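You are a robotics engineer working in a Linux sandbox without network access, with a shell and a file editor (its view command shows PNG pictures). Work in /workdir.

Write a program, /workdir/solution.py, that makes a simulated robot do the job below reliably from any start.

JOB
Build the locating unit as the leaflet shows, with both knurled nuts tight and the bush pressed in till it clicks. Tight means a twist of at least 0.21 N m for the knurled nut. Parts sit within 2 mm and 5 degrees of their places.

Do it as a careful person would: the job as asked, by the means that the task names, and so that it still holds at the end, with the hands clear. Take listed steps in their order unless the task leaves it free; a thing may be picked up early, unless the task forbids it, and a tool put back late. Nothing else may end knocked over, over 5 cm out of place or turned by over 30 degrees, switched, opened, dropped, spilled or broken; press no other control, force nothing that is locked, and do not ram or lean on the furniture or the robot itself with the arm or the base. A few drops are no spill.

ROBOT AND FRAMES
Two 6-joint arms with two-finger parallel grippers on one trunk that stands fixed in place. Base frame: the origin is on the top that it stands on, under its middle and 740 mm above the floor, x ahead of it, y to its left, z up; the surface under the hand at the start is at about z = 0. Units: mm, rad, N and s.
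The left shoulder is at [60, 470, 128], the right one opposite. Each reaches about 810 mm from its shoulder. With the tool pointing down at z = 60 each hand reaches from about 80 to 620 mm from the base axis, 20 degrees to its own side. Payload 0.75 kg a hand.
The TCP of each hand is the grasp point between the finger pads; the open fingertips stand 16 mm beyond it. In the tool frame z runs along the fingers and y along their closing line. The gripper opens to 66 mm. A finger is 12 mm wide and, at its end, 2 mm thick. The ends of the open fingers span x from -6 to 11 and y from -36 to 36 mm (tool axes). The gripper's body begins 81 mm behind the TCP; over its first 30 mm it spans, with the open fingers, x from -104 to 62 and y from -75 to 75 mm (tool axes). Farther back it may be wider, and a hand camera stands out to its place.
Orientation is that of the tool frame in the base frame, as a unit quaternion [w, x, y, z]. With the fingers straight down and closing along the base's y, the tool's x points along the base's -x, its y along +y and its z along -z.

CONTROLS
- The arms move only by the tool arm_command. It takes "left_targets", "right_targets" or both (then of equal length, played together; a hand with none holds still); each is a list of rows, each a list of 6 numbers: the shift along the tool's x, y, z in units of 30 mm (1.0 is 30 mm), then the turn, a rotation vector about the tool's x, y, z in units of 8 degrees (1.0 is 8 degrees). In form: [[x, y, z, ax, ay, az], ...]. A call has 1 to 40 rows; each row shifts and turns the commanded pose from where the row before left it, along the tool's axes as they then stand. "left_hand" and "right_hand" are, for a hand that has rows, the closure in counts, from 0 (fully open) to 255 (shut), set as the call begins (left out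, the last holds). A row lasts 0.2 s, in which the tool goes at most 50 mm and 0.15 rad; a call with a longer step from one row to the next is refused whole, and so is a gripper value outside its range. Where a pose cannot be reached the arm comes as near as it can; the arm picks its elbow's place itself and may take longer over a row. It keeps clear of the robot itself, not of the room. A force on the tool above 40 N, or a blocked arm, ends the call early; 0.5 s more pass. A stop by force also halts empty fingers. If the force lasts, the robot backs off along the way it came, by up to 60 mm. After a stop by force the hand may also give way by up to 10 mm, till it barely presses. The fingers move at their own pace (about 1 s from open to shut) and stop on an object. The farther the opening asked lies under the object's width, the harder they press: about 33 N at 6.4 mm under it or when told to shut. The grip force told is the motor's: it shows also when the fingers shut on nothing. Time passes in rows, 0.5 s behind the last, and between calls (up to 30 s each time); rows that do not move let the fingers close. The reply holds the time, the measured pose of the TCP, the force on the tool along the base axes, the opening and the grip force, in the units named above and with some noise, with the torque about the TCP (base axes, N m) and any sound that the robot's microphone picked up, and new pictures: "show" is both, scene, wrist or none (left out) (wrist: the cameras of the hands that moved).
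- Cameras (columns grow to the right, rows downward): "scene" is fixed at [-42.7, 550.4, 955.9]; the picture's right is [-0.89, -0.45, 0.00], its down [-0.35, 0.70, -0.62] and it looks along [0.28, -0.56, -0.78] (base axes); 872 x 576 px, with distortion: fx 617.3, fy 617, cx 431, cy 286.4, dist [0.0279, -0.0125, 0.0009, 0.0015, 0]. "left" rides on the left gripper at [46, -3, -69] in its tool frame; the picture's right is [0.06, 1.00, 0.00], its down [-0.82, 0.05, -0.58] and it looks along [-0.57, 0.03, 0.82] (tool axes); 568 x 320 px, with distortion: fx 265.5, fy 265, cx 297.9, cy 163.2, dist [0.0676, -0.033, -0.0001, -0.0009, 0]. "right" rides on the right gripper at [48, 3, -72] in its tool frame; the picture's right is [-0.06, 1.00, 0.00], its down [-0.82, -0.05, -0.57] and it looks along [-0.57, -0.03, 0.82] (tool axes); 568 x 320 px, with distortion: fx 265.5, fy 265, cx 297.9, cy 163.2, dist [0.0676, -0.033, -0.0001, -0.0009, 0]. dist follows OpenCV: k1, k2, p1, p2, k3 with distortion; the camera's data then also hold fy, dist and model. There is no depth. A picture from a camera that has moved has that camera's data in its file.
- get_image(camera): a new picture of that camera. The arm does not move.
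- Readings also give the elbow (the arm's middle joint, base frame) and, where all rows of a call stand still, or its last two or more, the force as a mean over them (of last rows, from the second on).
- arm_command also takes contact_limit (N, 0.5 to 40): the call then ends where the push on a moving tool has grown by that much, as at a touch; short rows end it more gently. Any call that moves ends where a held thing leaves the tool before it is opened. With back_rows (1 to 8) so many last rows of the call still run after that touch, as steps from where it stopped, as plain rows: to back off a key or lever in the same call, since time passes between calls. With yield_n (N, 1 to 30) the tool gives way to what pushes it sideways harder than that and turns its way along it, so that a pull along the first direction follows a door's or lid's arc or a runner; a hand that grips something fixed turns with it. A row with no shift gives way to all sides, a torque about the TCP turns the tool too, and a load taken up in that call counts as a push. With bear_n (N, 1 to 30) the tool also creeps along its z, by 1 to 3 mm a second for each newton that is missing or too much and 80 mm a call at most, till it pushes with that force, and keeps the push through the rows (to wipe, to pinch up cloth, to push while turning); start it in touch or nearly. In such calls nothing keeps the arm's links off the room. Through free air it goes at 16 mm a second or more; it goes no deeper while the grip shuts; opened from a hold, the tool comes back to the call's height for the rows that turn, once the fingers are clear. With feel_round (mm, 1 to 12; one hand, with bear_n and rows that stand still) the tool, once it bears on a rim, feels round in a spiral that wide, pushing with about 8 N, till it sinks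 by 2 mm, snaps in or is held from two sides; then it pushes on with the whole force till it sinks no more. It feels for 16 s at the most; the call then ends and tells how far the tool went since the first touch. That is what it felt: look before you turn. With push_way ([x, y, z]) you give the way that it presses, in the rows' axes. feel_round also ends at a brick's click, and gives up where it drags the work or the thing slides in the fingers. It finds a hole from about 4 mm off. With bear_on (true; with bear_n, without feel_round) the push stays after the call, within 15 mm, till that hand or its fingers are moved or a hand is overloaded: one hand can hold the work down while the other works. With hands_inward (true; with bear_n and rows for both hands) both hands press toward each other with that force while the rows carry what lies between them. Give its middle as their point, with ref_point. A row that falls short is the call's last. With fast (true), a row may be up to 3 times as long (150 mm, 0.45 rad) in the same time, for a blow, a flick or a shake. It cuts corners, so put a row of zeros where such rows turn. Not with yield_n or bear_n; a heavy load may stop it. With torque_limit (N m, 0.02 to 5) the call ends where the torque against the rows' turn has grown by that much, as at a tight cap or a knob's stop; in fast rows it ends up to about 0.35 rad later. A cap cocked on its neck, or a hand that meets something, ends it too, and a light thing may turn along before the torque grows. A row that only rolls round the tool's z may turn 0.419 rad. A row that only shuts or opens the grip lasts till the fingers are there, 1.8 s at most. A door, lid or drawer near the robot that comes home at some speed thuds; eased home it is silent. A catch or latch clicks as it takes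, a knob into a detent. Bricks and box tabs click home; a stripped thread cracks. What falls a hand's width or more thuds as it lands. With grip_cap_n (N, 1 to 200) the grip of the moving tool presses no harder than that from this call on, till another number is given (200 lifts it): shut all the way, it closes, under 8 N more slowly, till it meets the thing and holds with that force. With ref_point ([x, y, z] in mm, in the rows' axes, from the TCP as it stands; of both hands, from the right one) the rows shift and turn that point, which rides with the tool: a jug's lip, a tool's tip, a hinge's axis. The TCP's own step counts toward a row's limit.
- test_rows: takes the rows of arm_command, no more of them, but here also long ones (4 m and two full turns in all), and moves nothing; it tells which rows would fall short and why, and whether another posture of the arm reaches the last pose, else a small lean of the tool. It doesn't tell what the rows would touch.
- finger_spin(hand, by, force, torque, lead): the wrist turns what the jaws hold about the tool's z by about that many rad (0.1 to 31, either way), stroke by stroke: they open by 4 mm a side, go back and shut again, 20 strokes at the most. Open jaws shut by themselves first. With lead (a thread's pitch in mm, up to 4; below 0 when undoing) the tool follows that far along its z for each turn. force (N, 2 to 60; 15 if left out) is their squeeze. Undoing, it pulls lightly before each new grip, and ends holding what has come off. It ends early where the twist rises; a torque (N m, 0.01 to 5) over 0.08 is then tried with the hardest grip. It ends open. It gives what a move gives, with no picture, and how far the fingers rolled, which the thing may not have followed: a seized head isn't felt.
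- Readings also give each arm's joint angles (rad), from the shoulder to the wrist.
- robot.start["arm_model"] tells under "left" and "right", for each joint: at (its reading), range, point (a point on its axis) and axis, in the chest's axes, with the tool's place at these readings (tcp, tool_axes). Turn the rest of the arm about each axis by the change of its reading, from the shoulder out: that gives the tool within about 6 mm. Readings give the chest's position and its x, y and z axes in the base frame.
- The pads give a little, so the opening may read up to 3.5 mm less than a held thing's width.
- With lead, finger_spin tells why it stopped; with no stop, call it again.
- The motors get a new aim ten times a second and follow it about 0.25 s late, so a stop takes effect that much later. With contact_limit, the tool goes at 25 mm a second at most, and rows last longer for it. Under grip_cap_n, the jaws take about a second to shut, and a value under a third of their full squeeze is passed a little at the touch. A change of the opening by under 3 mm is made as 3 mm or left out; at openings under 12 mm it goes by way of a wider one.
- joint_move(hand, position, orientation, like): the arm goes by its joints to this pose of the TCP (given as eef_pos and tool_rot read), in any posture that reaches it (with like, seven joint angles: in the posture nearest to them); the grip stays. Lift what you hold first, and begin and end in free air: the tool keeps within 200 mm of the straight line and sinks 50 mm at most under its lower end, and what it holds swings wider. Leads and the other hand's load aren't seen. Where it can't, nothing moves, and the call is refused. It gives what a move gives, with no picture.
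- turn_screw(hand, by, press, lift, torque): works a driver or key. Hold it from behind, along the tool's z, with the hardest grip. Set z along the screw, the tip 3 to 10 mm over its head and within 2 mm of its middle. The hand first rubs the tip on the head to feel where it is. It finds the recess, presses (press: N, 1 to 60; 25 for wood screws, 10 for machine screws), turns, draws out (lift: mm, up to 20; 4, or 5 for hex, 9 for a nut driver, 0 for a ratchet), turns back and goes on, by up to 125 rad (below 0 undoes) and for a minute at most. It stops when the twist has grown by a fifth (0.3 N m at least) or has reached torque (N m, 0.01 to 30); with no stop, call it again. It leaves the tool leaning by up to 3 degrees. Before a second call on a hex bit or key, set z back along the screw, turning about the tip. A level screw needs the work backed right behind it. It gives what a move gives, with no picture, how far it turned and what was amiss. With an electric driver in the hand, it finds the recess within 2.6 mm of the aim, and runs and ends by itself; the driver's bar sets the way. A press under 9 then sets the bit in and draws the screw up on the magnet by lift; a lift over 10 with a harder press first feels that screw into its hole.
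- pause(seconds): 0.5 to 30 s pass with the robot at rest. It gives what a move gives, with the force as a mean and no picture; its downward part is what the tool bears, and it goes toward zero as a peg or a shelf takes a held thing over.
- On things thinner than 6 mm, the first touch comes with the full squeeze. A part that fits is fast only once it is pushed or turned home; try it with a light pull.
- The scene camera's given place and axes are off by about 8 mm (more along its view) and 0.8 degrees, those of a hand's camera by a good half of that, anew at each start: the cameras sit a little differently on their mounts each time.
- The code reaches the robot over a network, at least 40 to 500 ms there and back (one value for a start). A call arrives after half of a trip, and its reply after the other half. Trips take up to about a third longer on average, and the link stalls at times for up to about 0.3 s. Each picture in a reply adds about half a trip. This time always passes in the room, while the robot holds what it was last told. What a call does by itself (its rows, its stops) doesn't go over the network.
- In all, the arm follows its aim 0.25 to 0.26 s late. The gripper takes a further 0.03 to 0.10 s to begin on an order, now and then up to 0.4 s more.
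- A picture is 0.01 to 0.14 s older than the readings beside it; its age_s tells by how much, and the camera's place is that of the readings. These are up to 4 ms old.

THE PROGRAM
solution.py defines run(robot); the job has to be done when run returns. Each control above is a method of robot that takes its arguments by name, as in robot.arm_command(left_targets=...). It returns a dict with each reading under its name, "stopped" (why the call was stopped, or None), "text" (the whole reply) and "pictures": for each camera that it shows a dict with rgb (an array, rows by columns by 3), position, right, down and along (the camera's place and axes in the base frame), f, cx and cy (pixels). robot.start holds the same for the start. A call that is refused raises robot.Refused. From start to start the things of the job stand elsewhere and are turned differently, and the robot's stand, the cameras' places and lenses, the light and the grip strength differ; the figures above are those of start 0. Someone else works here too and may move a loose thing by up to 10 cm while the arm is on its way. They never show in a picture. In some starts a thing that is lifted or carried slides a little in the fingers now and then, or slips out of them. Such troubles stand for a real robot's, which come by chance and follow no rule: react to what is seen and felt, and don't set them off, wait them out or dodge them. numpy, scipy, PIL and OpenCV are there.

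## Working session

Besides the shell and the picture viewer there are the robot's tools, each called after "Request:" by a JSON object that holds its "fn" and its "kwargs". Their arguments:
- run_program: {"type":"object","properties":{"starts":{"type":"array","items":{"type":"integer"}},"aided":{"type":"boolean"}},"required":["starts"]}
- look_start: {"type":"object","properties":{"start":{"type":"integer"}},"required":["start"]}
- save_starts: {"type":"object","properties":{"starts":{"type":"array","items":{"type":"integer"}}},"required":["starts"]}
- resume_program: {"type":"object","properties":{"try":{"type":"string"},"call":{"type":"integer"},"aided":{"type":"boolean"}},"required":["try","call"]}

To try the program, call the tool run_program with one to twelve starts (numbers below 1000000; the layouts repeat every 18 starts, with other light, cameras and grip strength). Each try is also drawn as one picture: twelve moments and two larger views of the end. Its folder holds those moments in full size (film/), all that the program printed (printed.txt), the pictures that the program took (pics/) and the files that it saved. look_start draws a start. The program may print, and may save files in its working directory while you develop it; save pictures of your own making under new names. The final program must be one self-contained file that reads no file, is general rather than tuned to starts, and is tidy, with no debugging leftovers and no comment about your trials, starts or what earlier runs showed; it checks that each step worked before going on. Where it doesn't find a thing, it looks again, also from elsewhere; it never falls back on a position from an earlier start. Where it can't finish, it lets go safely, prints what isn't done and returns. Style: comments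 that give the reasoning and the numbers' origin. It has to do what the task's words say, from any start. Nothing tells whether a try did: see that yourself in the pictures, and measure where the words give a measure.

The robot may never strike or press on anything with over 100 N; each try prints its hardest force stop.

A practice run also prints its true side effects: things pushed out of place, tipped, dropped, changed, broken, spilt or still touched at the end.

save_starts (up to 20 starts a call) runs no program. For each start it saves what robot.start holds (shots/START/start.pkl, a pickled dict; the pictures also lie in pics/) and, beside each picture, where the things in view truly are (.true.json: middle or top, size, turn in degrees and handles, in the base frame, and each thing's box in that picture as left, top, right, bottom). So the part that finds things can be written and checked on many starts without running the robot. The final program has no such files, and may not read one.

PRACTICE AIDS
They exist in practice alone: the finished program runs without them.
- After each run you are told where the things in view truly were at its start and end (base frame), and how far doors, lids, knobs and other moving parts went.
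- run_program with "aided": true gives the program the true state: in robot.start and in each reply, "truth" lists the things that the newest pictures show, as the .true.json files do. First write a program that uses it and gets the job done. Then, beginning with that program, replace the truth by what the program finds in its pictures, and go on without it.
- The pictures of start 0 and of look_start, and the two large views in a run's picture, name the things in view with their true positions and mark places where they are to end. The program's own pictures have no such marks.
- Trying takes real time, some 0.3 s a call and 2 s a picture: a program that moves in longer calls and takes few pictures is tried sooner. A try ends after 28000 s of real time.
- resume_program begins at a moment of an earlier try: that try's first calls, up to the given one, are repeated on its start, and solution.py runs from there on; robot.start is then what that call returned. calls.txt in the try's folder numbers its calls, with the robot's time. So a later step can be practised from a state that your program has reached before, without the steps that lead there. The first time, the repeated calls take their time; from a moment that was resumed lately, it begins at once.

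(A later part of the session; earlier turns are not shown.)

Request:
{"fn": "run_program", "kwargs": {"starts": [19,20,21,23,24,27,28,29,30,33,34,35], "aided": true}}

```text
start 19: the program ran to its end; ended at 1240 s after 509 calls; force stops 0; side effects: none; picture: runs/018_start19/film.png
truly, at the start (base frame, mm): riser block middle [91.0, 143.0, 15.0], turned 129.0 degrees; blue shim middle [354.0, 496.0, 23.0], turned -79.0 degrees; red shim middle [207.0, 468.0, 22.0], turned -79.0 degrees; pin retainer middle [328.0, 305.0, 7.0], turned 101.0 degrees; dowel middle [406.0, -72.0, 38.0], turned 92.0 degrees; thick washer middle [412.0, -257.0, 36.0], turned 92.0 degrees; dowel middle [408.0, -132.0, 38.0], turned 92.0 degrees; thick washer middle [337.0, -260.0, 36.0], turned 92.0 degrees; rest ring middle [450.0, -369.0, 6.0], turned 89.0 degrees; bullet nose pin middle [121.0, 34.0, 37.0], turned -101.0 degrees; knurled nut middle [331.0, -65.0, 32.0], turned 92.0 degrees; knurled nut middle [333.0, -130.0, 32.0], turned 92.0 degrees; pin bush middle [335.0, -195.0, 31.0], turned 92.0 degrees; parts board middle [369.0, -158.0, 19.0], turned -88.0 degrees; green shim middle [281.0, 482.0, 22.0], turned -79.0 degrees; shim rest middle [281.0, 482.0, 10.0], turned -79.0 degrees
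truly, at the end (base frame, mm): riser block middle [340.0, 100.0, 39.0], turned -90.0 degrees; blue shim middle [341.0, 100.0, 57.0], turned -90.0 degrees; red shim middle [340.0, 100.0, 60.0], turned 90.0 degrees; pin retainer middle [341.0, 100.0, 69.0], turned 90.0 degrees; thick washer middle [340.0, 52.0, 78.0], turned -28.0 degrees; dowel middle [340.0, 74.0, 37.0], turned 12.0 degrees; thick washer middle [340.0, 148.0, 78.0], turned -22.0 degrees; rest ring middle [340.0, 100.0, 86.0], turned -12.0 degrees; bullet nose pin middle [341.0, 100.0, 102.0], turned -1.0 degrees; knurled nut middle [340.0, 148.0, 90.0], turned -23.0 degrees; knurled nut middle [340.0, 52.0, 90.0], turned -24.0 degrees; green shim middle [281.0, 482.0, 22.0], turned -79.0 degrees; shim rest middle [281.0, 482.0, 10.0], turned -79.0 degrees
[52] prepared at 240 s []
[506] ALL DONE at 1231 s
[509] cpu 64 s

start 20: the program ran to its end; ended at 1354 s after 448 calls; force stops 0; side effects: none; picture: runs/018_start20/film.png
truly, at the start (base frame, mm): riser block middle [413.0, 294.0, 15.0], turned -117.0 degrees; blue shim middle [402.0, 509.0, 23.0], turned -65.0 degrees; red shim middle [267.0, 446.0, 22.0], turned -65.0 degrees; dowel middle [204.0, -102.0, 38.0], turned 121.0 degrees; thick washer middle [299.0, -261.0, 36.0], turned 121.0 degrees; dowel middle [235.0, -154.0, 38.0], turned 121.0 degrees; thick washer middle [235.0, -299.0, 36.0], turned 121.0 degrees; rest ring middle [409.0, -359.0, 6.0], turned 103.0 degrees; bullet nose pin middle [456.0, 108.0, 37.0], turned -69.0 degrees; knurled nut middle [134.0, -132.0, 32.0], turned 121.0 degrees; knurled nut middle [168.0, -188.0, 32.0], turned 121.0 degrees; pin bush middle [202.0, -244.0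, 31.0], turned 121.0 degrees; parts board middle [213.0, -196.0, 19.0], turned -59.0 degrees; leaflet middle [599.0, 165.0, 133.0], turned -95.0 degrees; green shim middle [335.0, 477.0, 22.0], turned -65.0 degrees; shim rest middle [335.0, 477.0, 10.0], turned -65.0 degrees
truly, at the end (base frame, mm): riser block middle [290.0, 101.0, 39.0], turned 90.0 degrees; blue shim middle [290.0, 101.0, 57.0], turned -90.0 degrees; red shim middle [290.0, 101.0, 60.0], turned -90.0 degrees; pin retainer middle [290.0, 100.0, 69.0], turned -90.0 degrees; dowel middle [290.0, 126.0, 37.0], turned -56.0 degrees; thick washer middle [290.0, 52.0, 78.0], turned -7.0 degrees; dowel middle [290.0, 74.0, 37.0], turned -34.0 degrees; thick washer middle [290.0, 148.0, 78.0], turned -18.0 degrees; rest ring middle [291.0, 100.0, 86.0], turned -7.0 degrees; bullet nose pin middle [290.0, 100.0, 102.0], turned -89.0 degrees; knurled nut middle [290.0, 52.0, 90.0], turned 7.0 degrees; knurled nut middle [290.0, 148.0, 90.0], turned -25.0 degrees; green shim middle [334.0, 477.0, 22.0], turned -65.0 degrees; shim rest middle [334.0, 477.0, 10.0], turned -65.0 degrees
[57] prepared at 274 s []
[104] riser: the left arm was stopped: stopped in row 10 (left hand): the held thing left the tool; the commanded pose is now the measured one
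[445] ALL DONE at 1344 s
[448] cpu 67 s

start 21: the program ran to its end; ended at 1428 s after 424 calls; force stops 0; side effects: none; picture: runs/018_start21/film.png
truly, at the start (base frame, mm): riser block middle [440.0, 56.0, 15.0], turned 112.0 degrees; blue shim middle [485.0, 309.0, 23.0], turned -70.0 degrees; red shim middle [343.0, 259.0, 22.0], turned -70.0 degrees; pin retainer middle [244.0, 97.0, 7.0], turned 4.0 degrees; dowel middle [335.0, -242.0, 38.0], turned 88.0 degrees; thick washer middle [328.0, -427.0, 36.0], turned 88.0 degrees; dowel middle [333.0, -302.0, 38.0], turned 88.0 degrees; thick washer middle [253.0, -424.0, 36.0], turned 88.0 degrees; rest ring middle [171.0, -94.0, 6.0], turned 86.0 degrees; bullet nose pin middle [28.0, -130.0, 37.0], turned -156.0 degrees; knurled nut middle [260.0, -229.0, 32.0], turned 88.0 degrees; knurled nut middle [258.0, -294.0, 32.0], turned 88.0 degrees; pin bush middle [255.0, -359.0, 31.0], turned 88.0 degrees; parts board middle [292.0, -325.0, 19.0], turned -92.0 degrees; green shim middle [414.0, 284.0, 22.0], turned -70.0 degrees; shim rest middle [414.0, 284.0, 10.0], turned -70.0 degrees
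truly, at the end (base frame, mm): riser block middle [340.0, -50.0, 39.0], turned 90.0 degrees; blue shim middle [340.0, -50.0, 57.0], turned 90.0 degrees; red shim middle [340.0, -50.0, 60.0], turned 90.0 degrees; pin retainer middle [340.0, -50.0, 69.0], turned 90.0 degrees; thick washer middle [340.0, -98.0, 78.0], turned 126.0 degrees; thick washer middle [340.0, -2.0, 78.0], turned 7.0 degrees; rest ring middle [171.0, -94.0, 6.0], turned 86.0 degrees; bullet nose pin middle [28.0, -130.0, 37.0], turned -156.0 degrees; knurled nut middle [340.0, -98.0, 90.0], turned -69.0 degrees; knurled nut middle [340.0, -2.0, 90.0], turned -49.0 degrees; pin bush middle [339.0, -50.0, 80.0], turned 141.0 degrees; parts board middle [292.0, -325.0, 19.0], turned -92.0 degrees
[50] prepared at 230 s []
[349] bush: it has not gone down
[353] bush: it is not where it was
[421] STOPPED a bush was not found
[424] cpu 152 s

start 23: the program ran to its end; ended at 1208 s after 426 calls; force stops 0; side effects: none; picture: runs/018_start23/film.png
truly, at the start (base frame, mm): riser block middle [422.0, 148.0, 15.0], turned -103.0 degrees; blue shim middle [427.0, 370.0, 23.0], turned -113.0 degrees; red shim middle [289.0, 429.0, 22.0], turned -113.0 degrees; pin retainer middle [191.0, 259.0, 7.0], turned -164.0 degrees; dowel middle [327.0, -129.0, 38.0], turned 95.0 degrees; thick washer middle [342.0, -314.0, 36.0], turned 95.0 degrees; dowel middle [332.0, -189.0, 38.0], turned 95.0 degrees; thick washer middle [267.0, -320.0, 36.0], turned 95.0 degrees; rest ring middle [149.0, 171.0, 6.0], turned 74.0 degrees; bullet nose pin middle [205.0, -178.0, 37.0], turned 104.0 degrees; knurled nut middle [252.0, -125.0, 32.0], turned 95.0 degrees; knurled nut middle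 [257.0, -190.0, 32.0], turned 95.0 degrees; pin bush middle [262.0, -255.0, 31.0], turned 95.0 degrees; parts board middle [294.0, -217.0, 19.0], turned -85.0 degrees; leaflet middle [573.0, 28.0, 133.0], turned -90.0 degrees; green shim middle [358.0, 399.0, 22.0], turned -113.0 degrees
truly, at the end (base frame, mm): riser block middle [290.0, 100.0, 39.0], turned -90.0 degrees; blue shim middle [290.0, 100.0, 57.0], turned 90.0 degrees; red shim middle [290.0, 100.0, 60.0], turned -90.0 degrees; pin retainer middle [290.0, 100.0, 69.0], turned 90.0 degrees; dowel middle [290.0, 126.0, 37.0], turned 135.0 degrees; dowel middle [290.0, 74.0, 37.0], turned -46.0 degrees; thick washer middle [290.0, 52.0, 78.0], turned -73.0 degrees; rest ring middle [290.0, 100.0, 86.0], turned 65.0 degrees; bullet nose pin middle [290.0, 100.0, 102.0], turned 94.0 degrees; knurled nut middle [290.0, 148.0, 90.0], turned -40.0 degrees; knurled nut middle [290.0, 52.0, 90.0], turned -171.0 degrees; pin bush middle [290.0, 100.0, 72.0], turned -67.0 degrees; green shim middle [358.0, 399.0, 22.0], turned -113.0 degrees; shim rest middle [358.0, 399.0, 10.0], turned -113.0 degrees
[51] prepared at 235 s []
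[132] red shim: the left arm was stopped: stopped in row 10 (left hand): the held thing left the tool; the commanded pose is now the measured one
[290] nut: the right arm was stopped: stopped in row 11 (right hand): the held thing left the tool; the commanded pose is now the measured one
[359] bush: it is not where it was
[423] ALL DONE at 1197 s
[426] cpu 67 s

start 24: the program ran to its end; ended at 1143 s after 441 calls; force stops 0; side effects: none; picture: runs/018_start24/film.png
truly, at the start (base frame, mm): riser block middle [414.0, 297.0, 15.0], turned 159.0 degrees; blue shim middle [528.0, 429.0, 23.0], turned -92.0 degrees; red shim middle [378.0, 435.0, 22.0], turned -92.0 degrees; pin retainer middle [188.0, -77.0, 7.0], turned 116.0 degrees; dowel middle [394.0, -111.0, 38.0], turned 93.0 degrees; thick washer middle [402.0, -295.0, 36.0], turned 93.0 degrees; dowel middle [397.0, -171.0, 38.0], turned 93.0 degrees; thick washer middle [328.0, -299.0, 36.0], turned 93.0 degrees; rest ring middle [171.0, -212.0, 6.0], turned -179.0 degrees; bullet nose pin middle [470.0, -102.0, 37.0], turned -72.0 degrees; knurled nut middle [318.0, -104.0, 32.0], turned 93.0 degrees; knurled nut middle [322.0, -169.0, 32.0], turned 93.0 degrees; pin bush middle [325.0, -234.0, 31.0], turned 93.0 degrees; parts board middle [358.0, -197.0, 19.0], turned -87.0 degrees; leaflet middle [632.0, 3.0, 133.0], turned -86.0 degrees; green shim middle [453.0, 432.0, 22.0], turned -92.0 degrees
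truly, at the end (base frame, mm): riser block middle [340.0, 50.0, 39.0], turned 90.0 degrees; blue shim middle [340.0, 50.0, 57.0], turned 90.0 degrees; red shim middle [340.0, 50.0, 60.0], turned 90.0 degrees; pin retainer middle [340.0, 50.0, 69.0], turned 90.0 degrees; dowel middle [340.0, 24.0, 37.0], turned -47.0 degrees; thick washer middle [340.0, 98.0, 78.0], turned -37.0 degrees; thick washer middle [340.0, 2.0, 78.0], turned -18.0 degrees; rest ring middle [340.0, 51.0, 86.0], turned 61.0 degrees; bullet nose pin middle [340.0, 50.0, 102.0], turned -52.0 degrees; knurled nut middle [340.0, 98.0, 90.0], turned -19.0 degrees; knurled nut middle [340.0, 2.0, 90.0], turned -42.0 degrees; pin bush middle [340.0, 50.0, 72.0], turned -39.0 degrees; green shim middle [453.0, 432.0, 22.0], turned -92.0 degrees; shim rest middle [453.0, 432.0, 10.0], turned -92.0 degrees
[54] prepared at 244 s []
[438] ALL DONE at 1132 s
[441] cpu 55 s

start 27: the program ran to its end; ended at 1537 s after 399 calls; force stops 0; side effects: lu riser is still touched; picture: runs/018_start27/film.png
truly, at the start (base frame, mm): riser block middle [50.0, 217.0, 15.0], turned 48.0 degrees; blue shim middle [371.0, 452.0, 23.0], turned -113.0 degrees; red shim middle [233.0, 511.0, 22.0], turned -113.0 degrees; pin retainer middle [234.0, 309.0, 7.0], turned 128.0 degrees; dowel middle [263.0, -80.0, 38.0], turned 94.0 degrees; thick washer middle [275.0, -264.0, 36.0], turned 94.0 degrees; dowel middle [267.0, -140.0, 38.0], turned 94.0 degrees; thick washer middle [200.0, -269.0, 36.0], turned 94.0 degrees; rest ring middle [362.0, -294.0, 6.0], turned -65.0 degrees; bullet nose pin middle [9.0, -85.0, 37.0], turned -129.0 degrees; knurled nut middle [188.0, -75.0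, 32.0], turned 94.0 degrees; knurled nut middle [192.0, -140.0, 32.0], turned 94.0 degrees; pin bush middle [196.0, -204.0, 31.0], turned 94.0 degrees; leaflet middle [485.0, 57.0, 133.0], turned -86.0 degrees; parts board middle [229.0, -167.0, 19.0], turned -86.0 degrees; green shim middle [302.0, 482.0, 22.0], turned -113.0 degrees
truly, at the end (base frame, mm): riser block middle [184.0, 84.0, 285.0], turned 88.0 degrees; blue shim middle [371.0, 452.0, 23.0], turned -113.0 degrees; red shim middle [233.0, 511.0, 22.0], turned -113.0 degrees; pin retainer middle [234.0, 309.0, 7.0], turned 128.0 degrees; dowel middle [190.0, 74.0, 37.0], turned -12.0 degrees; thick washer middle [275.0, -264.0, 36.0], turned 94.0 degrees; dowel middle [190.0, 126.0, 37.0], turned 131.0 degrees; thick washer middle [201.0, -269.0, 36.0], turned 94.0 degrees; rest ring middle [362.0, -294.0, 6.0], turned -65.0 degrees; bullet nose pin middle [9.0, -85.0, 37.0], turned -129.0 degrees; knurled nut middle [188.0, -74.0, 32.0], turned 94.0 degrees; knurled nut middle [192.0, -139.0, 32.0], turned 94.0 degrees; pin bush middle [196.0, -204.0, 31.0], turned 94.0 degrees; parts board middle [229.0, -167.0, 19.0], turned -86.0 degrees; leaflet middle [521.0, 69.0, 133.0], turned -95.0 degrees; dust mask middle [510.0, -770.0, 32.0], turned -75.0 degrees
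[179] prepared at 949 s ['riser', 'green shim', 'blue shim', 'red shim', 'washer']
[329] riser: it does not go in
[336] riser: the left arm was stopped: stopped in row 16 (left hand): the arm was blocked (hand on something outside); the commanded pose is now the measured one
[340] riser: it is not where it was
[384] riser: the left arm was stopped: out of reach
[387] riser: the left arm was stopped: out of reach
[390] riser: the left arm was stopped: out of reach
[391] riser: the left arm was stopped: out of reach
[392] riser: the left arm was stopped: out of reach
[393] riser: the left arm was stopped: out of reach
[394] riser: the left arm was stopped: out of reach
[395] riser: the left arm was stopped: out of reach
[396] riser: the left arm was stopped: out of reach
[396] STOPPED the riser could not be fitted
[397] Clearing the hands: the left arm was stopped: out of reach
[398] Clearing the hands: the left arm was stopped: out of reach
[399] Clearing the hands: the left arm was stopped: out of reach
[399] cpu 82 s

start 28: the program ran to its end; ended at 1316 s after 464 calls; force stops 0; side effects: none; picture: runs/018_start28/film.png
truly, at the start (base frame, mm): riser block middle [130.0, 194.0, 15.0], turned 124.0 degrees; blue shim middle [417.0, 475.0, 23.0], turned -64.0 degrees; red shim middle [282.0, 408.0, 22.0], turned -64.0 degrees; pin retainer middle [282.0, 242.0, 7.0], turned -34.0 degrees; dowel middle [247.0, -136.0, 38.0], turned 81.0 degrees; thick washer middle [216.0, -318.0, 36.0], turned 81.0 degrees; dowel middle [237.0, -195.0, 38.0], turned 81.0 degrees; thick washer middle [142.0, -306.0, 36.0], turned 81.0 degrees; rest ring middle [-3.0, 117.0, 6.0], turned 91.0 degrees; bullet nose pin middle [413.0, -307.0, 37.0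], turned -23.0 degrees; knurled nut middle [175.0, -114.0, 32.0], turned 81.0 degrees; knurled nut middle [164.0, -178.0, 32.0], turned 81.0 degrees; pin bush middle [153.0, -242.0, 31.0], turned 81.0 degrees; parts board middle [193.0, -213.0, 19.0], turned -99.0 degrees; leaflet middle [553.0, -46.0, 133.0], turned -93.0 degrees; folding rule middle [590.0, -400.0, 17.0], turned -84.0 degrees
truly, at the end (base frame, mm): riser block middle [240.0, 50.0, 39.0], turned 90.0 degrees; blue shim middle [240.0, 50.0, 57.0], turned -90.0 degrees; red shim middle [240.0, 50.0, 60.0], turned -90.0 degrees; pin retainer middle [240.0, 51.0, 69.0], turned -90.0 degrees; thick washer middle [240.0, 98.0, 78.0], turned -66.0 degrees; thick washer middle [240.0, 2.0, 78.0], turned 87.0 degrees; rest ring middle [240.0, 51.0, 86.0], turned 179.0 degrees; bullet nose pin middle [241.0, 51.0, 102.0], turned -154.0 degrees; knurled nut middle [240.0, 2.0, 90.0], turned -66.0 degrees; knurled nut middle [240.0, 98.0, 90.0], turned 88.0 degrees; green shim middle [350.0, 441.0, 22.0], turned -64.0 degrees; shim rest middle [350.0, 441.0, 10.0], turned -64.0 degrees
[74] prepared at 359 s []
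[370] bush: it has not gone down
[390] bush: it has not gone down
[461] ALL DONE at 1305 s
[464] cpu 83 s

start 29: the program ran to its end; ended at 1140 s after 486 calls; force stops 0; side effects: none; picture: runs/018_start29/film.png
truly, at the start (base frame, mm): riser block middle [265.0, 217.0, 15.0], turned -26.0 degrees; blue shim middle [354.0, 455.0, 23.0], turned -76.0 degrees; red shim middle [208.0, 419.0, 22.0], turned -76.0 degrees; pin retainer middle [139.0, 59.0, 7.0], turned 136.0 degrees; dowel middle [392.0, -183.0, 38.0], turned 87.0 degrees; dowel middle [388.0, -243.0, 38.0], turned 87.0 degrees; rest ring middle [418.0, 105.0, 6.0], turned -122.0 degrees; bullet nose pin middle [162.0, -271.0, 37.0], turned -118.0 degrees; knurled nut middle [318.0, -168.0, 32.0], turned 87.0 degrees; knurled nut middle [314.0, -233.0, 32.0], turned 87.0 degrees; pin bush middle [310.0, -298.0, 31.0], turned 87.0 degrees; parts board middle [347.0, -265.0, 19.0], turned -93.0 degrees; folding rule middle [640.0, -400.0, 17.0], turned -84.0 degrees; leaflet middle [591.0, 37.0, 133.0], turned -88.0 degrees
truly, at the end (base frame, mm): riser block middle [290.0, 50.0, 39.0], turned -90.0 degrees; blue shim middle [290.0, 50.0, 57.0], turned -90.0 degrees; red shim middle [290.0, 50.0, 60.0], turned 90.0 degrees; pin retainer middle [290.0, 50.0, 69.0], turned 90.0 degrees; dowel middle [290.0, 24.0, 37.0], turned -34.0 degrees; thick washer middle [290.0, 2.0, 78.0], turned 135.0 degrees; dowel middle [290.0, 76.0, 37.0], turned -34.0 degrees; thick washer middle [290.0, 98.0, 78.0], turned -47.0 degrees; rest ring middle [291.0, 50.0, 86.0], turned -133.0 degrees; bullet nose pin middle [290.0, 50.0, 102.0], turned 92.0 degrees; knurled nut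 middle [290.0, 2.0, 90.0], turned -52.0 degrees; knurled nut middle [290.0, 98.0, 90.0], turned -160.0 degrees; pin bush middle [290.0, 50.0, 72.0], turned -34.0 degrees; green shim middle [281.0, 437.0, 22.0], turned -76.0 degrees; shim rest middle [281.0, 437.0, 10.0], turned -76.0 degrees; parts board middle [347.0, -265.0, 19.0], turned -93.0 degrees
[46] prepared at 213 s []
[483] ALL DONE at 1131 s
[486] cpu 56 s

start 30: the program ran to its end; ended at 1380 s after 439 calls; force stops 0; side effects: none; picture: runs/018_start30/film.png
truly, at the start (base frame, mm): riser block middle [151.0, 67.0, 15.0], turned 171.0 degrees; blue shim middle [460.0, 380.0, 23.0], turned -105.0 degrees; red shim middle [316.0, 420.0, 22.0], turned -105.0 degrees; pin retainer middle [105.0, 252.0, 7.0], turned 36.0 degrees; dowel middle [309.0, -153.0, 38.0], turned 110.0 degrees; thick washer middle [372.0, -327.0, 36.0], turned 110.0 degrees; dowel middle [330.0, -209.0, 38.0], turned 110.0 degrees; thick washer middle [301.0, -352.0, 36.0], turned 110.0 degrees; rest ring middle [431.0, -23.0, 6.0], turned -112.0 degrees; bullet nose pin middle [507.0, -243.0, 37.0], turned 125.0 degrees; knurled nut middle [235.0, -169.0, 32.0], turned 110.0 degrees; knurled nut middle [257.0, -230.0, 32.0], turned 110.0 degrees; pin bush middle [279.0, -291.0, 31.0], turned 110.0 degrees; parts board middle [300.0, -246.0, 19.0], turned -70.0 degrees; leaflet middle [602.0, 79.0, 133.0], turned -96.0 degrees
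truly, at the end (base frame, mm): riser block middle [340.0, 50.0, 39.0], turned 90.0 degrees; blue shim middle [340.0, 50.0, 57.0], turned 90.0 degrees; red shim middle [340.0, 50.0, 61.0], turned 90.0 degrees; pin retainer middle [340.0, 49.0, 69.0], turned 90.0 degrees; thick washer middle [341.0, 2.0, 78.0], turned 0.0 degrees; rest ring middle [431.0, -23.0, 6.0], turned -112.0 degrees; bullet nose pin middle [507.0, -243.0, 37.0], turned 125.0 degrees; knurled nut middle [378.0, -90.0, 15.0], turned -41.0 degrees; knurled nut middle [340.0, 98.0, 90.0], turned -8.0 degrees; pin bush middle [279.0, -291.0, 31.0], turned 110.0 degrees; green shim middle [388.0, 400.0, 22.0], turned -105.0 degrees; shim rest middle [388.0, 400.0, 10.0], turned -105.0 degrees
[51] prepared at 230 s []
[158] retainer: the left arm was stopped: stopped in row 6 (left hand): the held thing left the tool; the commanded pose is now the measured one
[240] nut: the left arm was stopped: stopped in row 15 (left hand): the held thing left the tool; the commanded pose is now the measured one
[324] nut: it stands the other way up
[327] nut: it stands the other way up
[330] nut: it stands the other way up
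[333] nut: it stands the other way up
[354] nut: it is not where it was
[399] nut: it is not where it was
[436] nut: it is not where it was
[436] STOPPED the nut could not be fitted
[439] cpu 185 s

start 33: the program ran to its end; ended at 1236 s after 458 calls; force stops 0; side effects: none; picture: runs/018_start33/film.png
truly, at the start (base frame, mm): riser block middle [219.0, 96.0, 15.0], turned -165.0 degrees; blue shim middle [496.0, 458.0, 23.0], turned -82.0 degrees; red shim middle [347.0, 437.0, 22.0], turned -82.0 degrees; pin retainer middle [234.0, 250.0, 7.0], turned -77.0 degrees; dowel middle [387.0, -145.0, 38.0], turned 80.0 degrees; thick washer middle [355.0, -327.0, 36.0], turned 80.0 degrees; dowel middle [376.0, -204.0, 38.0], turned 80.0 degrees; thick washer middle [281.0, -315.0, 36.0], turned 80.0 degrees; rest ring middle [622.0, -138.0, 6.0], turned 96.0 degrees; bullet nose pin middle [166.0, -9.0, 37.0], turned -4.0 degrees; knurled nut middle [314.0, -122.0, 32.0], turned 80.0 degrees; knurled nut middle [303.0, -187.0, 32.0], turned 80.0 degrees; pin bush middle [292.0, -251.0, 31.0], turned 80.0 degrees; parts board middle [333.0, -222.0, 19.0], turned -100.0 degrees; leaflet middle [538.0, 154.0, 133.0], turned -88.0 degrees; green shim middle [421.0, 448.0, 22.0], turned -82.0 degrees
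truly, at the end (base frame, mm): riser block middle [340.0, 50.0, 39.0], turned 90.0 degrees; blue shim middle [340.0, 50.0, 57.0], turned 90.0 degrees; red shim middle [340.0, 50.0, 60.0], turned -90.0 degrees; pin retainer middle [340.0, 49.0, 69.0], turned -90.0 degrees; dowel middle [340.0, 24.0, 37.0], turned -56.0 degrees; thick washer middle [340.0, 2.0, 78.0], turned -161.0 degrees; dowel middle [340.0, 76.0, 37.0], turned 124.0 degrees; thick washer middle [340.0, 98.0, 78.0], turned -47.0 degrees; rest ring middle [340.0, 49.0, 86.0], turned 176.0 degrees; bullet nose pin middle [340.0, 49.0, 102.0], turned 17.0 degrees; knurled nut middle [340.0, 98.0, 90.0], turned -36.0 degrees; knurled nut middle [340.0, 2.0, 90.0], turned -51.0 degrees; green shim middle [421.0, 448.0, 22.0], turned -82.0 degrees; shim rest middle [421.0, 448.0, 10.0], turned -82.0 degrees
[56] prepared at 263 s []
[455] ALL DONE at 1226 s
[458] cpu 63 s

start 34: the program ran to its end; ended at 1221 s after 498 calls; force stops 0; side effects: none; picture: runs/018_start34/film.png
truly, at the start (base frame, mm): riser block middle [176.0, 230.0, 15.0], turned -149.0 degrees; blue shim middle [440.0, 451.0, 23.0], turned -106.0 degrees; red shim middle [296.0, 494.0, 22.0], turned -106.0 degrees; pin retainer middle [392.0, 149.0, 7.0], turned -74.0 degrees; dowel middle [312.0, -105.0, 38.0], turned 82.0 degrees; thick washer middle [287.0, -288.0, 36.0], turned 82.0 degrees; dowel middle [304.0, -164.0, 38.0], turned 82.0 degrees; thick washer middle [213.0, -277.0, 36.0], turned 82.0 degrees; rest ring middle [220.0, -408.0, 6.0], turned 168.0 degrees; bullet nose pin middle [248.0, -10.0, 37.0], turned 157.0 degrees; knurled nut middle [239.0, -84.0, 32.0], turned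 82.0 degrees; knurled nut middle [231.0, -149.0, 32.0], turned 82.0 degrees; pin bush middle [222.0, -213.0, 31.0], turned 82.0 degrees; parts board middle [261.0, -183.0, 19.0], turned -98.0 degrees; leaflet middle [571.0, 62.0, 133.0], turned -96.0 degrees; green shim middle [368.0, 472.0, 22.0], turned -106.0 degrees
truly, at the end (base frame, mm): riser block middle [290.0, 100.0, 39.0], turned 90.0 degrees; blue shim middle [290.0, 100.0, 57.0], turned 91.0 degrees; red shim middle [290.0, 100.0, 60.0], turned 90.0 degrees; pin retainer middle [290.0, 100.0, 69.0], turned -90.0 degrees; dowel middle [290.0, 126.0, 37.0], turned 112.0 degrees; dowel middle [290.0, 74.0, 37.0], turned -58.0 degrees; thick washer middle [290.0, 52.0, 78.0], turned -69.0 degrees; rest ring middle [290.0, 100.0, 86.0], turned 58.0 degrees; bullet nose pin middle [290.0, 100.0, 102.0], turned 176.0 degrees; knurled nut middle [290.0, 148.0, 90.0], turned 166.0 degrees; knurled nut middle [290.0, 52.0, 90.0], turned 115.0 degrees; green shim middle [368.0, 472.0, 22.0], turned -106.0 degrees; shim rest middle [368.0, 472.0, 10.0], turned -106.0 degrees
[63] prepared at 295 s []
[495] ALL DONE at 1211 s
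[498] cpu 64 s

start 35: the program ran to its end; ended at 1237 s after 420 calls; force stops 1, the hardest at 40 N; side effects: none; picture: runs/018_start35/film.png
truly, at the start (base frame, mm): riser block middle [328.0, 253.0, 15.0], turned 108.0 degrees; blue shim middle [369.0, 438.0, 23.0], turned -77.0 degrees; red shim middle [223.0, 404.0, 22.0], turned -77.0 degrees; pin retainer middle [468.0, 87.0, 7.0], turned -51.0 degrees; dowel middle [458.0, -157.0, 38.0], turned 91.0 degrees; thick washer middle [462.0, -342.0, 36.0], turned 91.0 degrees; dowel middle [459.0, -217.0, 38.0], turned 91.0 degrees; thick washer middle [387.0, -343.0, 36.0], turned 91.0 degrees; rest ring middle [197.0, -46.0, 6.0], turned 1.0 degrees; bullet nose pin middle [165.0, -96.0, 37.0], turned -43.0 degrees; knurled nut middle [383.0, -148.0, 32.0], turned 91.0 degrees; knurled nut middle [384.0, -213.0, 32.0], turned 91.0 degrees; pin bush middle [385.0, -278.0, 31.0], turned 91.0 degrees; parts board middle [420.0, -243.0, 19.0], turned -89.0 degrees; leaflet middle [646.0, 33.0, 133.0], turned -93.0 degrees; green shim middle [296.0, 421.0, 22.0], turned -77.0 degrees
truly, at the end (base frame, mm): riser block middle [340.0, 50.0, 39.0], turned 90.0 degrees; blue shim middle [340.0, 49.0, 57.0], turned -90.0 degrees; red shim middle [340.0, 49.0, 60.0], turned -90.0 degrees; pin retainer middle [340.0, 50.0, 69.0], turned -90.0 degrees; dowel middle [340.0, 76.0, 37.0], turned 146.0 degrees; thick washer middle [340.0, 2.0, 78.0], turned -97.0 degrees; dowel middle [340.0, 24.0, 37.0], turned -34.0 degrees; thick washer middle [340.0, 98.0, 78.0], turned -67.0 degrees; rest ring middle [340.0, 50.0, 86.0], turned 41.0 degrees; bullet nose pin middle [341.0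, 50.0, 102.0], turned -133.0 degrees; knurled nut middle [340.0, 98.0, 90.0], turned -16.0 degrees; knurled nut middle [340.0, 2.0, 90.0], turned -36.0 degrees; pin bush middle [340.0, 50.0, 72.0], turned -40.0 degrees; green shim middle [296.0, 421.0, 22.0], turned -77.0 degrees; shim rest middle [296.0, 421.0, 10.0], turned -77.0 degrees
[45] prepared at 216 s []
[159] retainer: the left arm was stopped: stopped in row 3 (left hand): the force on the tool passed its limit at 40 N (the readings are from after the stop); the commanded pose is now the measured one
[417] ALL DONE at 1226 s
[420] cpu 53 s
```

```bash
cd /workdir; sed -n '1,200p' runs/018_start27/verbose.txt | cut -c1-260 | head -70
```

```text
[6 14s]     found base [205. 102.  -0.] up 1.0 aslant False q 0.91 r 0.90 c 1.00 seen 0.95 d 428
[6 14s]     found leaflet [478.  40.   0.] up 1.0 aslant False q 0.93 r 0.93 c 0.94 seen 0.76 d 529
[8 28s]     found board [ 229. -156.   -0.] up 1.0 aslant False q 0.93 r 0.93 c 0.98 seen 0.70 d 470
[28 120s]     found nut [ 193. -144.   22.] up 1.0 aslant False q 0.86 r 0.84 c 0.99 seen 1.00 d 200
[28 120s]     found dowel [266. -86.   5.] up 1.0 aslant False q 0.87 r 0.93 c 0.97 seen 0.75 d 266
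[28 120s]     found dowel [ 269. -146.    5.] up 1.0 aslant False q 0.75 r 0.83 c 1.00 seen 0.75 d 236
[29 123s]     found bush [ 196. -209.   22.] up 1.0 aslant False q 0.93 r 0.92 c 1.00 seen 1.00 d 208
[30 126s]     found nut [190. -78.  22.] up 1.0 aslant False q 0.80 r 0.78 c 1.00 seen 1.00 d 201
[46 182s]     found washer [ 307. -276.    0.] up 1.0 aslant False q 0.71 r 0.70 c 1.00 seen 0.77 d 310
[46 182s]     found washer [ 219. -280.    0.] up 1.0 aslant False q 0.68 r 0.67 c 0.96 seen 0.74 d 261
[47 189s]     missed washer [ 307. -276.    0.] q 0.07 seen 0.94 credit 0
[47 189s]     missed washer [ 219. -280.    0.] q 0.11 seen 0.63 credit 0
[59 251s]     found washer [ 191. -263.   21.] up 1.0 aslant False q 0.75 r 0.75 c 0.99 seen 0.67 d 268
[61 261s]     found washer [ 260. -260.   21.] up 1.0 aslant False q 0.69 r 0.69 c 0.99 seen 0.76 d 319
[62 264s]     missed washer [ 191. -263.   21.] q 0.20 seen 1.00 credit 0
[62 264s]     missed washer [ 260. -260.   21.] q 0.11 seen 0.92 credit 0
[68 302s]     found pin [ 12. -86.   0.] up 1.0 aslant False q 0.82 r 0.72 c 1.00 seen 1.00 d 318
[79 361s]     found ring [ 361. -269.   -0.] up 1.0 aslant False q 0.93 r 0.94 c 1.00 seen 1.00 d 361
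[82 378s]     missed ring [ 361. -269.   -0.] q 0.08 seen 1.00 credit 0
[82 378s]     found ring [ 363. -302.   -0.] up 1.0 aslant False q 0.97 r 0.97 c 1.00 seen 1.00 d 301
[85 395s]     found blue shim [348. 461.  20.] up 1.0 aslant False q 0.88 r 0.88 c 1.00 seen 0.58 d 257
[90 418s]     missed blue shim [348. 461.  20.] q 0.20 seen 0.65 credit 0
[99 467s]     missed pin [ 13. -86.   0.] q 0.27 seen 0.87 credit 1
[100 473s]     found retainer [246. 336.   0.] up 1.0 aslant False q 0.93 r 0.93 c 0.98 seen 0.99 d 326
[101 479s]     missed retainer [246. 336.   0.] q 0.08 seen 0.57 credit 0
[106 507s]     found retainer [234. 337.   0.] up 1.0 aslant False q 0.90 r 0.90 c 0.97 seen 0.93 d 282
[113 543s]     found green shim [295. 498.  20.] up 1.0 aslant False q 0.89 r 0.89 c 1.00 seen 0.81 d 338
[113 543s]     found blue shim [363. 470.  20.] up 1.0 aslant False q 0.88 r 0.88 c 1.00 seen 1.00 d 337
[113 543s]     found red shim [228. 531.  20.] up 1.0 aslant False q 0.92 r 0.92 c 1.00 seen 0.50 d 343
[124 612s]     found riser [ 61. 217.  -0.] up 1.0 aslant False q 0.95 r 0.95 c 1.00 seen 0.46 d 248
[126 623s]     missed green shim [292. 499.  20.] q 0.38 seen 0.86 credit 0
[126 623s]     missed blue shim [360. 470.  20.] q 0.08 seen 0.60 credit 0
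[126 623s]     missed red shim [225. 530.  20.] q 0.44 seen 0.73 credit 0
[128 635s]     missed riser [ 60. 217.  -0.] q 0.08 seen 0.84 credit 0
[129 639s]     found riser [ 57. 245.  -0.] up 1.0 aslant False q 0.91 r 0.91 c 1.00 seen 0.60 d 333
[131 645s]     missed riser [ 57. 245.  -0.] q 0.60 seen 1.00 credit 0
[131 645s]     found riser [ 56. 240. -14.] up 1.0 aslant True q 0.94 r 0.94 c 1.00 seen 1.00 d 329
[133 653s]     missed retainer [240. 334.   0.] q 0.57 seen 0.98 credit 1
[133 653s]     missed riser [ 57. 240. -14.] q 0.27 seen 0.76 credit 0
[133 653s]     found riser [ 37. 241. -16.] up 1.0 aslant True q 0.97 r 0.97 c 1.00 seen 0.67 d 403
[137 684s]     missed retainer [239. 334.   0.] q 0.26 seen 1.00 credit 0
[137 684s]     found retainer [225. 334.  -0.] up 1.0 aslant False q 0.92 r 0.92 c 0.92 seen 1.00 d 305
[143 718s]     missed retainer [225. 334.  -0.] q 0.66 seen 0.92 credit 0
[143 718s]     found green shim [285. 495.  20.] up 1.0 aslant False q 0.84 r 0.84 c 0.90 seen 0.51 d 253
[143 718s]     found blue shim [355. 464.  20.] up 1.0 aslant False q 0.90 r 0.90 c 1.00 seen 0.72 d 275
[143 718s]     found retainer [218. 325.  -0.] up 1.0 aslant False q 0.83 r 0.83 c 0.86 seen 0.92 d 369
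[148 750s]     missed riser [ 39. 239. -13.] q 0.18 seen 1.00 credit 0
[148 750s]     found riser [ 57. 228. -18.] up 1.0 aslant True q 0.96 r 0.96 c 1.00 seen 0.92 d 320
[151 765s]     missed green shim [288. 493.  20.] q 0.51 seen 0.95 credit 0
[151 765s]     missed blue shim [355. 462.  20.] q 0.43 seen 0.94 credit 0
[151 765s]     found green shim [282. 477.  20.] up 1.0 aslant False q 0.84 r 0.84 c 1.00 seen 0.92 d 340
[151 765s]     found blue shim [351. 446.  20.] up 1.0 aslant False q 0.87 r 0.87 c 1.00 seen 0.89 d 380
[151 765s]     found red shim [215. 506.  20.] up 1.0 aslant False q 0.91 r 0.91 c 1.00 seen 0.85 d 304
[152 773s]     missed retainer [217. 323.  -0.] q 0.21 seen 1.00 credit 0
[152 773s]     missed blue shim [356. 443.  20.] q 0.52 seen 0.90 credit 0
[153 780s]     missed riser [ 53. 227. -16.] q 0.99 seen 0.94 credit 0
[155 793s]     missed green shim [286. 476.  20.] q 0.10 seen 0.63 credit 1
[155 793s]     missed red shim [218. 505.  20.] q 0.49 seen 0.90 credit 0
[157 810s]     missed pin [ 13. -86.  -0.] q 0.31 seen 0.57 credit 2
[157 810s]     found riser [ 61. 240.   0.] up 1.0 aslant False q 0.96 r 0.96 c 1.00 seen 1.00 d 422
[165 862s]     missed green shim [286. 475.  20.] q 0.49 seen 1.00 credit 0
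[165 862s]     missed riser [ 61. 240.   0.] q 0.88 seen 0.90 credit 0
[165 862s]     found riser [ 49. 236.  -0.] up 1.0 aslant False q 0.93 r 0.93 c 1.00 seen 0.91 d 292
[165 862s]     found green shim [303. 498.  20.] up 1.0 aslant False q 0.77 r 0.77 c 1.00 seen 0.93 d 406
[165 862s]     found red shim [235. 529.  20.] up 1.0 aslant False q 0.86 r 0.86 c 0.99 seen 0.90 d 430
[165 862s]     found retainer [234. 330.  -0.] up 1.0 aslant False q 0.81 r 0.81 c 1.00 seen 1.00 d 330
[166 872s]     missed riser [ 51. 235.  -0.] q 0.22 seen 0.89 credit 0
[166 872s]     found riser [ 62. 228.  -0.] up 1.0 aslant False q 0.97 r 0.97 c 1.00 seen 0.83 d 253
[174 923s]     missed riser [ 61. 228.  -0.] q 0.48 seen 1.00 credit 0
[174 923s]     found riser [ 57. 223. -15.] up 1.0 aslant True q 0.96 r 0.96 c 0.98 seen 1.00 d 298
```

```bash
cd /workdir; for s in 21 28; do awk '/checkpoint bush/{f=1} f' runs/018_start$s/verbose.txt | cut -c1-220 | head -42; echo; done
```

```text
[323 891s] == checkpoint bush
[323 891s]   bush: right arm, lean 0, cost 0.8, shift 0.0 
[333 917s]     over the seat, off by [-0.14  0.51 -1.27] mm [-0.08  0.27  0.31] deg [0. 0.]
[334 919s]     lowered to 71.0, lag 3.66, off [-0.25 -0.17] [4.8, 8.6, 16.4]
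[335 922s]     wiggled, lag 3.48
[336 923s]     lowered to 66.0, lag 6.49, off [-0.45  1.14] [2.3, 4.8, 17.5]
[337 926s]     wiggled, lag 6.40
[338 929s]     wiggled, lag 6.62
[339 931s]     pecked at [1.5 0. ], lag 7.44
[340 934s]     pecked at [-1.5  0. ], lag 2.90
[341 935s]     SLID [-2.75  0.63  3.96 -0.01 -0.27 -0.  ] rims 0.42 -> 0.75
[341 935s]     end: part at [ 1.52  2.94 10.33 -0.01 -0.27  0.  ]
[343 941s]     over the seat, off by [ 1.28 -0.13  0.59] mm [-0.66 -0.84 -0.04] deg [0. 0.]
[344 944s]     over the seat, off by [-0.66  0.03  1.04] mm [-0.63  0.22 -0.47] deg [0. 0.]
[345 946s]     lowered to 73.0, lag 2.45, off [-0.93 -0.6 ] [13.8, 25.2, 5.1]
[346 947s]     end: part at [-0.3  -0.75 12.58 -0.01 -0.01  0.  ]
[348 951s]     seated at [-0.2   1.46 10.19] [-5.1 -1.2 -0.1]
[349 954s]     seated at [-0.31 -1.23  0.05] [ 2.1 -7.1 -0. ]
[349 954s] bush: it has not gone down
[351 957s]   bush: right arm, lean 0, cost 2.9, shift 0.0 
[353 968s] bush: it is not where it was
[369 1060s]     found bush [ 215. -231.   -0.] up 0.2 aslant False q 0.74 r 0.80 c 1.00 seen 0.77 d 254
[370 1066s]     missed bush [ 215. -231.   -0.] q 0.07 seen 0.53 credit 0
[397 1266s]     found bush [ 650. -330.   -0.] up 0.2 aslant False q 0.96 r 0.99 c 0.95 seen 0.59 d 230
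[398 1272s]     missed bush [ 650. -330.   -0.] q 0.17 seen 1.00 credit 0
[399 1279s]     found bush [303. -53.  24.] up 0.2 aslant False q 0.79 r 0.83 c 0.83 seen 0.83 d 186
[400 1288s]     missed bush [303. -53.  24.] q 0.20 seen 0.78 credit 0
[420 1411s]     found bush [ 578. -310.   -0.] up 0.2 aslant False q 0.94 r 0.96 c 1.00 seen 0.47 d 202
[421 1418s]     missed bush [ 578. -310.   -0.] q 0.15 seen 1.00 credit 0
[421 1418s] STOPPED a bush was not found
[424 1428s] cpu 152 s

[353 1039s] == checkpoint bush
[353 1039s]   bush: right arm, lean 0, cost 2.1, shift 0.0 
[363 1067s]     over the seat, off by [-0.81  0.7  -3.09] mm [0.13 0.66 0.26] deg [0. 0.]
[364 1070s]     over the seat, off by [-0.58  0.07  0.9 ] mm [-0.52 -0.1   0.09] deg [0. 0.]
[365 1072s]     lowered to 71.0, lag 2.42, off [ 0.04 -0.26] [4.4, 13.7, 16.4]
[366 1073s]     lowered to 65.0, lag 3.86, off [-0.09  2.35] [1.2, 7.2, 13.9]
[367 1074s]     held part unseen q 0.44 0.61 c 0.61 seen 0.69
[367 1074s]     end: part at [ 0.06  2.72  6.58  0.01 -0.    0.  ]
[369 1078s]     seated at [-1.02  1.16  8.69] [-6.1 -2.2 -0. ]
[370 1081s]     seated at [-1.35  0.89  2.9 ] [ 1.5 -4.1 -0. ]
[370 1081s] bush: it has not gone down
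[372 1084s]   bush: left arm, lean 0, cost 2.6, shift 0.0 
[383 1118s]     over the seat, off by [-1.36  1.68 -2.03] mm [0.36 0.12 0.27] deg [0. 0.]
[384 1121s]     over the seat, off by [-1.09  0.78 -0.23] mm [0.04 0.19 0.1 ] deg [0. 0.]
[385 1124s]     over the seat, off by [-0.66 -0.26  0.02] mm [0.26 0.08 0.07] deg [0. 0.]
[386 1126s]     lowered to 68.5, lag -1.32, off [ 0.62 -0.51] [1.2, -1.6, 6.2]
[387 1127s]     end: part at [ 0.69 -0.6   4.79  0.   -0.   -0.01]
[389 1131s]     seated at [0.3  0.2  6.23] [-3.4 -1.4  0. ]
[390 1134s]     seated at [-0.77 -0.13  4.68] [-2.1 -0.1  0.1]
[390 1134s] bush: it has not gone down
[392 1138s]   bush: left arm, lean 0, cost 2.3, shift 0.0 
[402 1160s]     over the seat, off by [-0.63  1.55 -1.49] mm [0.01 0.58 0.12] deg [0. 0.]
[403 1163s]     over the seat, off by [ 0.01 -1.01  0.21] mm [ 0.21 -0.25 -0.  ] deg [0. 0.]
[404 1166s]     over the seat, off by [ 1.16  1.23 -0.49] mm [ 0.11 -0.14 -0.12] deg [0. 0.]
[405 1170s]     over the seat, off by [ 0.49  0.86 -0.16] mm [0.09 0.21 0.2 ] deg [0. 0.]
[406 1172s]     lowered to 71.0, lag -0.23, off [0.06 0.07] [1.0, -2.2, 5.2]
[407 1173s]     lowered to 66.0, lag -1.35, off [ 0.   -0.03] [0.8, -1.4, 5.7]
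[408 1174s]     end: part at [-0.08 -0.13  2.13  0.    0.   -0.  ]
[410 1178s]     seated at [-0.64  0.18  1.6 ] [0.3 2.  0. ]
[412 1184s]     press 0 [0.84 0.55 1.82] [3.8, -8.0, 14.7] 
[413 1185s]     press 3 [0.88 0.55 1.86] [2.5, -5.5, 17.0] 
[414 1186s]     press 6 [0.88 0.56 1.85] [2.2, -3.9, 19.1] 
[415 1188s]     press 9 [0.82 0.65 1.89] [1.6, -0.2, 23.0] 
[416 1189s]     press 12 [0.83 0.77 1.87] [-0.1, -0.3, 26.5] 
[417 1190s]    !! arm_command None heard: snap
[417 1190s]     press 15 [0.76 0.88 1.58] [-0.5, -0.4, 24.8] snap
[419 1194s]    TRUTH bush ([240.0, 51.0, 72.0], 89.0, 0, [63.0, 80.0]) seat [240.9  43.8  62.2]
[419 1194s] == checkpoint ring
[419 1194s]   ring: left arm, lean 50, cost 12.6, shift 0.0 
[429 1229s]     over the seat, off by [ 1.02  0.8  -2.35] mm [ 0.07  0.67 -0.28] deg [0. 0.]
[430 1232s]     over the seat, off by [-0.02  0.64 -2.61] mm [-0.07  0.18  0.14] deg [0. 0.]
[431 1234s]     lowered to 78.5, lag 1.52, off [0.72 1.31] [1.0, 0.1, 5.6]
```

```bash
cd /workdir; export OMP_NUM_THREADS=1 OPENBLAS_NUM_THREADS=1; export PYTHONPATH=$PYTHONPATH:/workdir/dev; cat dev/harness.py; cat dev/ovs.py; ls runs/018_start27/ov | sort -n | head -30 | tr '\n' ' '
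```

```text
"""dev harness: logs every call, draws overlays, keeps checkpoints for resume_program"""
import os, re, sys, time, pickle, traceback, builtins
os.environ['OMP_NUM_THREADS']='1'
import numpy as np, cv2
import S, dbg, cfg
cv2.setNumThreads(1)
try:
    import threadpoolctl; threadpoolctl.threadpool_limits(1)
except Exception: pass
G=dict(n=0,job=None,view=None,truth={},t=0,out='.')
def pack(r):
    r=dict(r)
    if 'pictures' in r: r['pictures']={k:dict(p,rgb=cv2.imencode('.png',p['rgb'])[1]) for k,p in r['pictures'].items()}
    return r
def unpack(r):
    r=dict(r)
    if 'pictures' in r: r['pictures']={k:dict(p,rgb=cv2.imdecode(p['rgb'],1)) for k,p in r['pictures'].items()}
    return r
def load(folder):
    out=[]
    with open(folder+'/log.pkl','rb') as f:
        while True:
            try: out.append(pickle.load(f))
            except Exception: return out
def flush_view():
    if G['view'] is None or G['job'] is None: return
    n,v=G['view']; G['view']=None; W=G['job'].world; cam=v.camera.pose; items=[]
    for t in W.things:
        if t.kind and len(t.shape.fixed_edges): items.append((t.shape,S.inverse(cam)@t.pose,(0,255,0) if t.parent is not None and t.parent.kind is None else (255,0,255),W.solids(cam,[t])))
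    im=dbg.overlay(S,v,items,2); cv2.putText(im,str(n),(6,24),0,.8,(255,255,0),2)
    os.makedirs(G['out']+'/ov',exist_ok=True); cv2.imwrite(f"{G['out']}/ov/{n:04d}.jpg",im[:,:,::-1],[1,88])
class Proxy:
    def __init__(s,robot):
        s._r=robot; s.start=robot.start; s.Refused=robot.Refused; s._f=open('log.pkl','ab'); s._log('start',{},robot.start)
    def _log(s,name,kw,r):
        pickle.dump((G['n'],name,kw,pack(r) if isinstance(r,dict) else r),s._f); s._f.flush()
        if isinstance(r,dict):
            G['t']=r.get('time_s',G['t']); G['last']=r
            if r.get('truth'): G['truth']=r['truth']
    def __getattr__(s,name):
        def call(**kw):
            flush_view(); G['n']+=1
            try: r=getattr(s._r,name)(**kw)
            except s.Refused as e: s._log(name,kw,str(e)); print('REFUSED',name,e); raise
            s._log(name,kw,r)
            odd=[l for l in r['text'].split('\n') if not re.match(r'(time_s|left|right|chest|truth|stops so far)',l)]
            if (odd or r.get('stopped')) and name!='test_rows': print('   !!',name,r.get('stopped'),' / '.join(odd)[:400])
            return r
        return call
    def __reduce__(s): return (type(None),())
class Replay(Proxy):
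    def __init__(s,log,n=0):
        s._l={e[0]:e for e in log}; s.start=unpack(log[0][3]); s.Refused=type('Refused',(Exception,),{}); G['n']=n
    def __getattr__(s,name):
        def call(**kw):
            flush_view(); G['n']+=1
            if G['n'] not in s._l or s._l[G['n']][1]!=name: raise SystemExit(f"replay ends at {G['n']}")
            r=s._l[G['n']][3]
            if isinstance(r,str): raise s.Refused(r)
            if kw.get('show')=='wrist' and not r['pictures']: raise SystemExit(f"replay diverges at {G['n']}")
            G['t']=r.get('time_s',G['t']); G['last']=r
            if r.get('truth'): G['truth']=r['truth']
            return unpack(r)
        return call
def checkpoint(tag):
    job=G['job']; os.makedirs(G['out']+'/ck',exist_ok=True)
    for a in job.arms: a.reply={k:v for k,v in a.reply.items() if k!='pictures'}
    pickle.dump(job,open(f"{G['out']}/ck/{G['n']}.pkl",'wb')); print('== checkpoint',tag)
def fresh(t):
    sh=t.shape
    if sh.by_hue: return S.ON_WOOD[S.TOPPLED[t.kind][0]]
    if isinstance(sh,S.Toppled): return min(S.TOPPLED[t.kind],key=lambda x:abs(x.own[2,2]-sh.own[2,2]))
    if t.kind=='dowel' and t.parent is None and abs(t.pose[2,3]-5)<2: return S.KEPT['dowel','board'][0]
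    return S.SHAPES[t.kind]
def restore(path,robot):
    job=pickle.load(open(path,'rb'))
    for a in job.arms: a.robot=robot
    for t in job.world.things:
        if t.kind: t.shape=fresh(t)
    G['job']=job; return job
def truth_of(kind):
    T=G['truth']; T=T.get('things',[]) if isinstance(T,dict) else T
    return [(t['centre'],t['yaw'],t['tilt'],t['foot_top_z']) for t in T if t['name']==dbg.NAMES.get(kind,kind)]
def report(job,start):
    T=dbg.truths(start%18); out=[]
    for t in job.world.things:
        if t.kind and t.kind!='rails':
            tt=T.get(dbg.NAMES.get(t.kind,t.kind))
            e=min((t.pose[:3,3]-(*x['centre'][:2],x['foot_top_z'][0]) for x in tt),key=np.linalg.norm) if tt else None
            out.append(f"{t.kind}{'@' if e is None else ' '}{','.join('%.0f'%x for x in (t.pose[:3,3] if e is None else e))}")
    print(' ',' | '.join(out),'MISSING',job.missing(S.WANTED))
    for a in job.arms: print(' ',a.hand,np.degrees(a.joints.offsets).round(1),a.camera.local[:3,3].round(1))
def install():
    if G.get('installed'): return
    G['installed']=True
    real=builtins.print
    vf=open(G['out']+'/verbose.txt','a')
    def stamped(*a,**k):
        s=' '.join(map(str,a)); real(f"[{G['n']} {G['t']:.0f}s]",s,file=vf,flush=True)
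        if G.get('loud') or not s.startswith((' ','==')): real(f"[{G['n']}]",s[:200 if 'Traceback' not in s else 3000],flush=True)
    S.print=stamped; globals()['print']=stamped
    view=S.Arm._view
    def _view(s,r): v=view(s,r); G['view']=(G['n'],v); return v
    S.Arm._view=_view
    init=S.Job.__init__
    def _init(s,r): init(s,r); G['job']=s
    S.Job.__init__=_init
    cfg.install(sys.modules[__name__])
def run(robot):
    install(); G['start']=int(os.getcwd().split('start')[-1].split('_')[0]); t0=time.process_time()
    try: cfg.main(sys.modules[__name__],Proxy(robot))
    except Exception: print(traceback.format_exc())
    flush_view(); print('cpu %.0f s'%(time.process_time()-t0))
import sys,glob; sys.path.insert(0,'/workdir/dev')
from dbg import *
# ovs.py RUN start:n start:n ... [s=scale] [c=cols] [crop=x0,y0,x1,y1 in picture px]
o=dict(a.split('=') for a in sys.argv if '=' in a); A=[a for a in sys.argv[1:] if '=' not in a]; ims=[]
for a in A[1:]:
    st,n,*cr=a.split(':'); n=min((int(f[-8:-4]) for f in glob.glob(f'/workdir/runs/{A[0]}_start{st}/ov/*.jpg')),key=lambda k:abs(k-int(n)+.1)); im=cv2.imread(f'/workdir/runs/{A[0]}_start{st}/ov/{int(n):04d}.jpg')[:,:,::-1]
    if cr or 'crop' in o:
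        x0,y0,x1,y1=[2*int(x) for x in (cr[0] if cr else o['crop']).split(',')]; im=im[y0:y1,x0:x1]
    im=im.copy(); im[:30,:150]//=3; cv2.putText(im,f'{st}:{n}',(4,24),0,.8,(255,255,0),2)
    s=float(o.get('s',.6)); ims.append(cv2.resize(im,None,fx=s,fy=s,interpolation=cv2.INTER_AREA if s<1 else cv2.INTER_CUBIC))
montage(ims,int(o.get('c',2)),'/workdir/tmp/a.png')
0006.jpg 0008.jpg 0009.jpg 0010.jpg 0011.jpg 0012.jpg 0013.jpg 0014.jpg 0016.jpg 0017.jpg 0018.jpg 0019.jpg 0020.jpg 0021.jpg 0022.jpg 0023.jpg 0024.jpg 0025.jpg 0026.jpg 0027.jpg 0028.jpg 0029.jpg 0030.jpg 0031.jpg 0032.jpg 0033.jpg 0034.jpg 0035.jpg 0036.jpg 0037.jpg 
```

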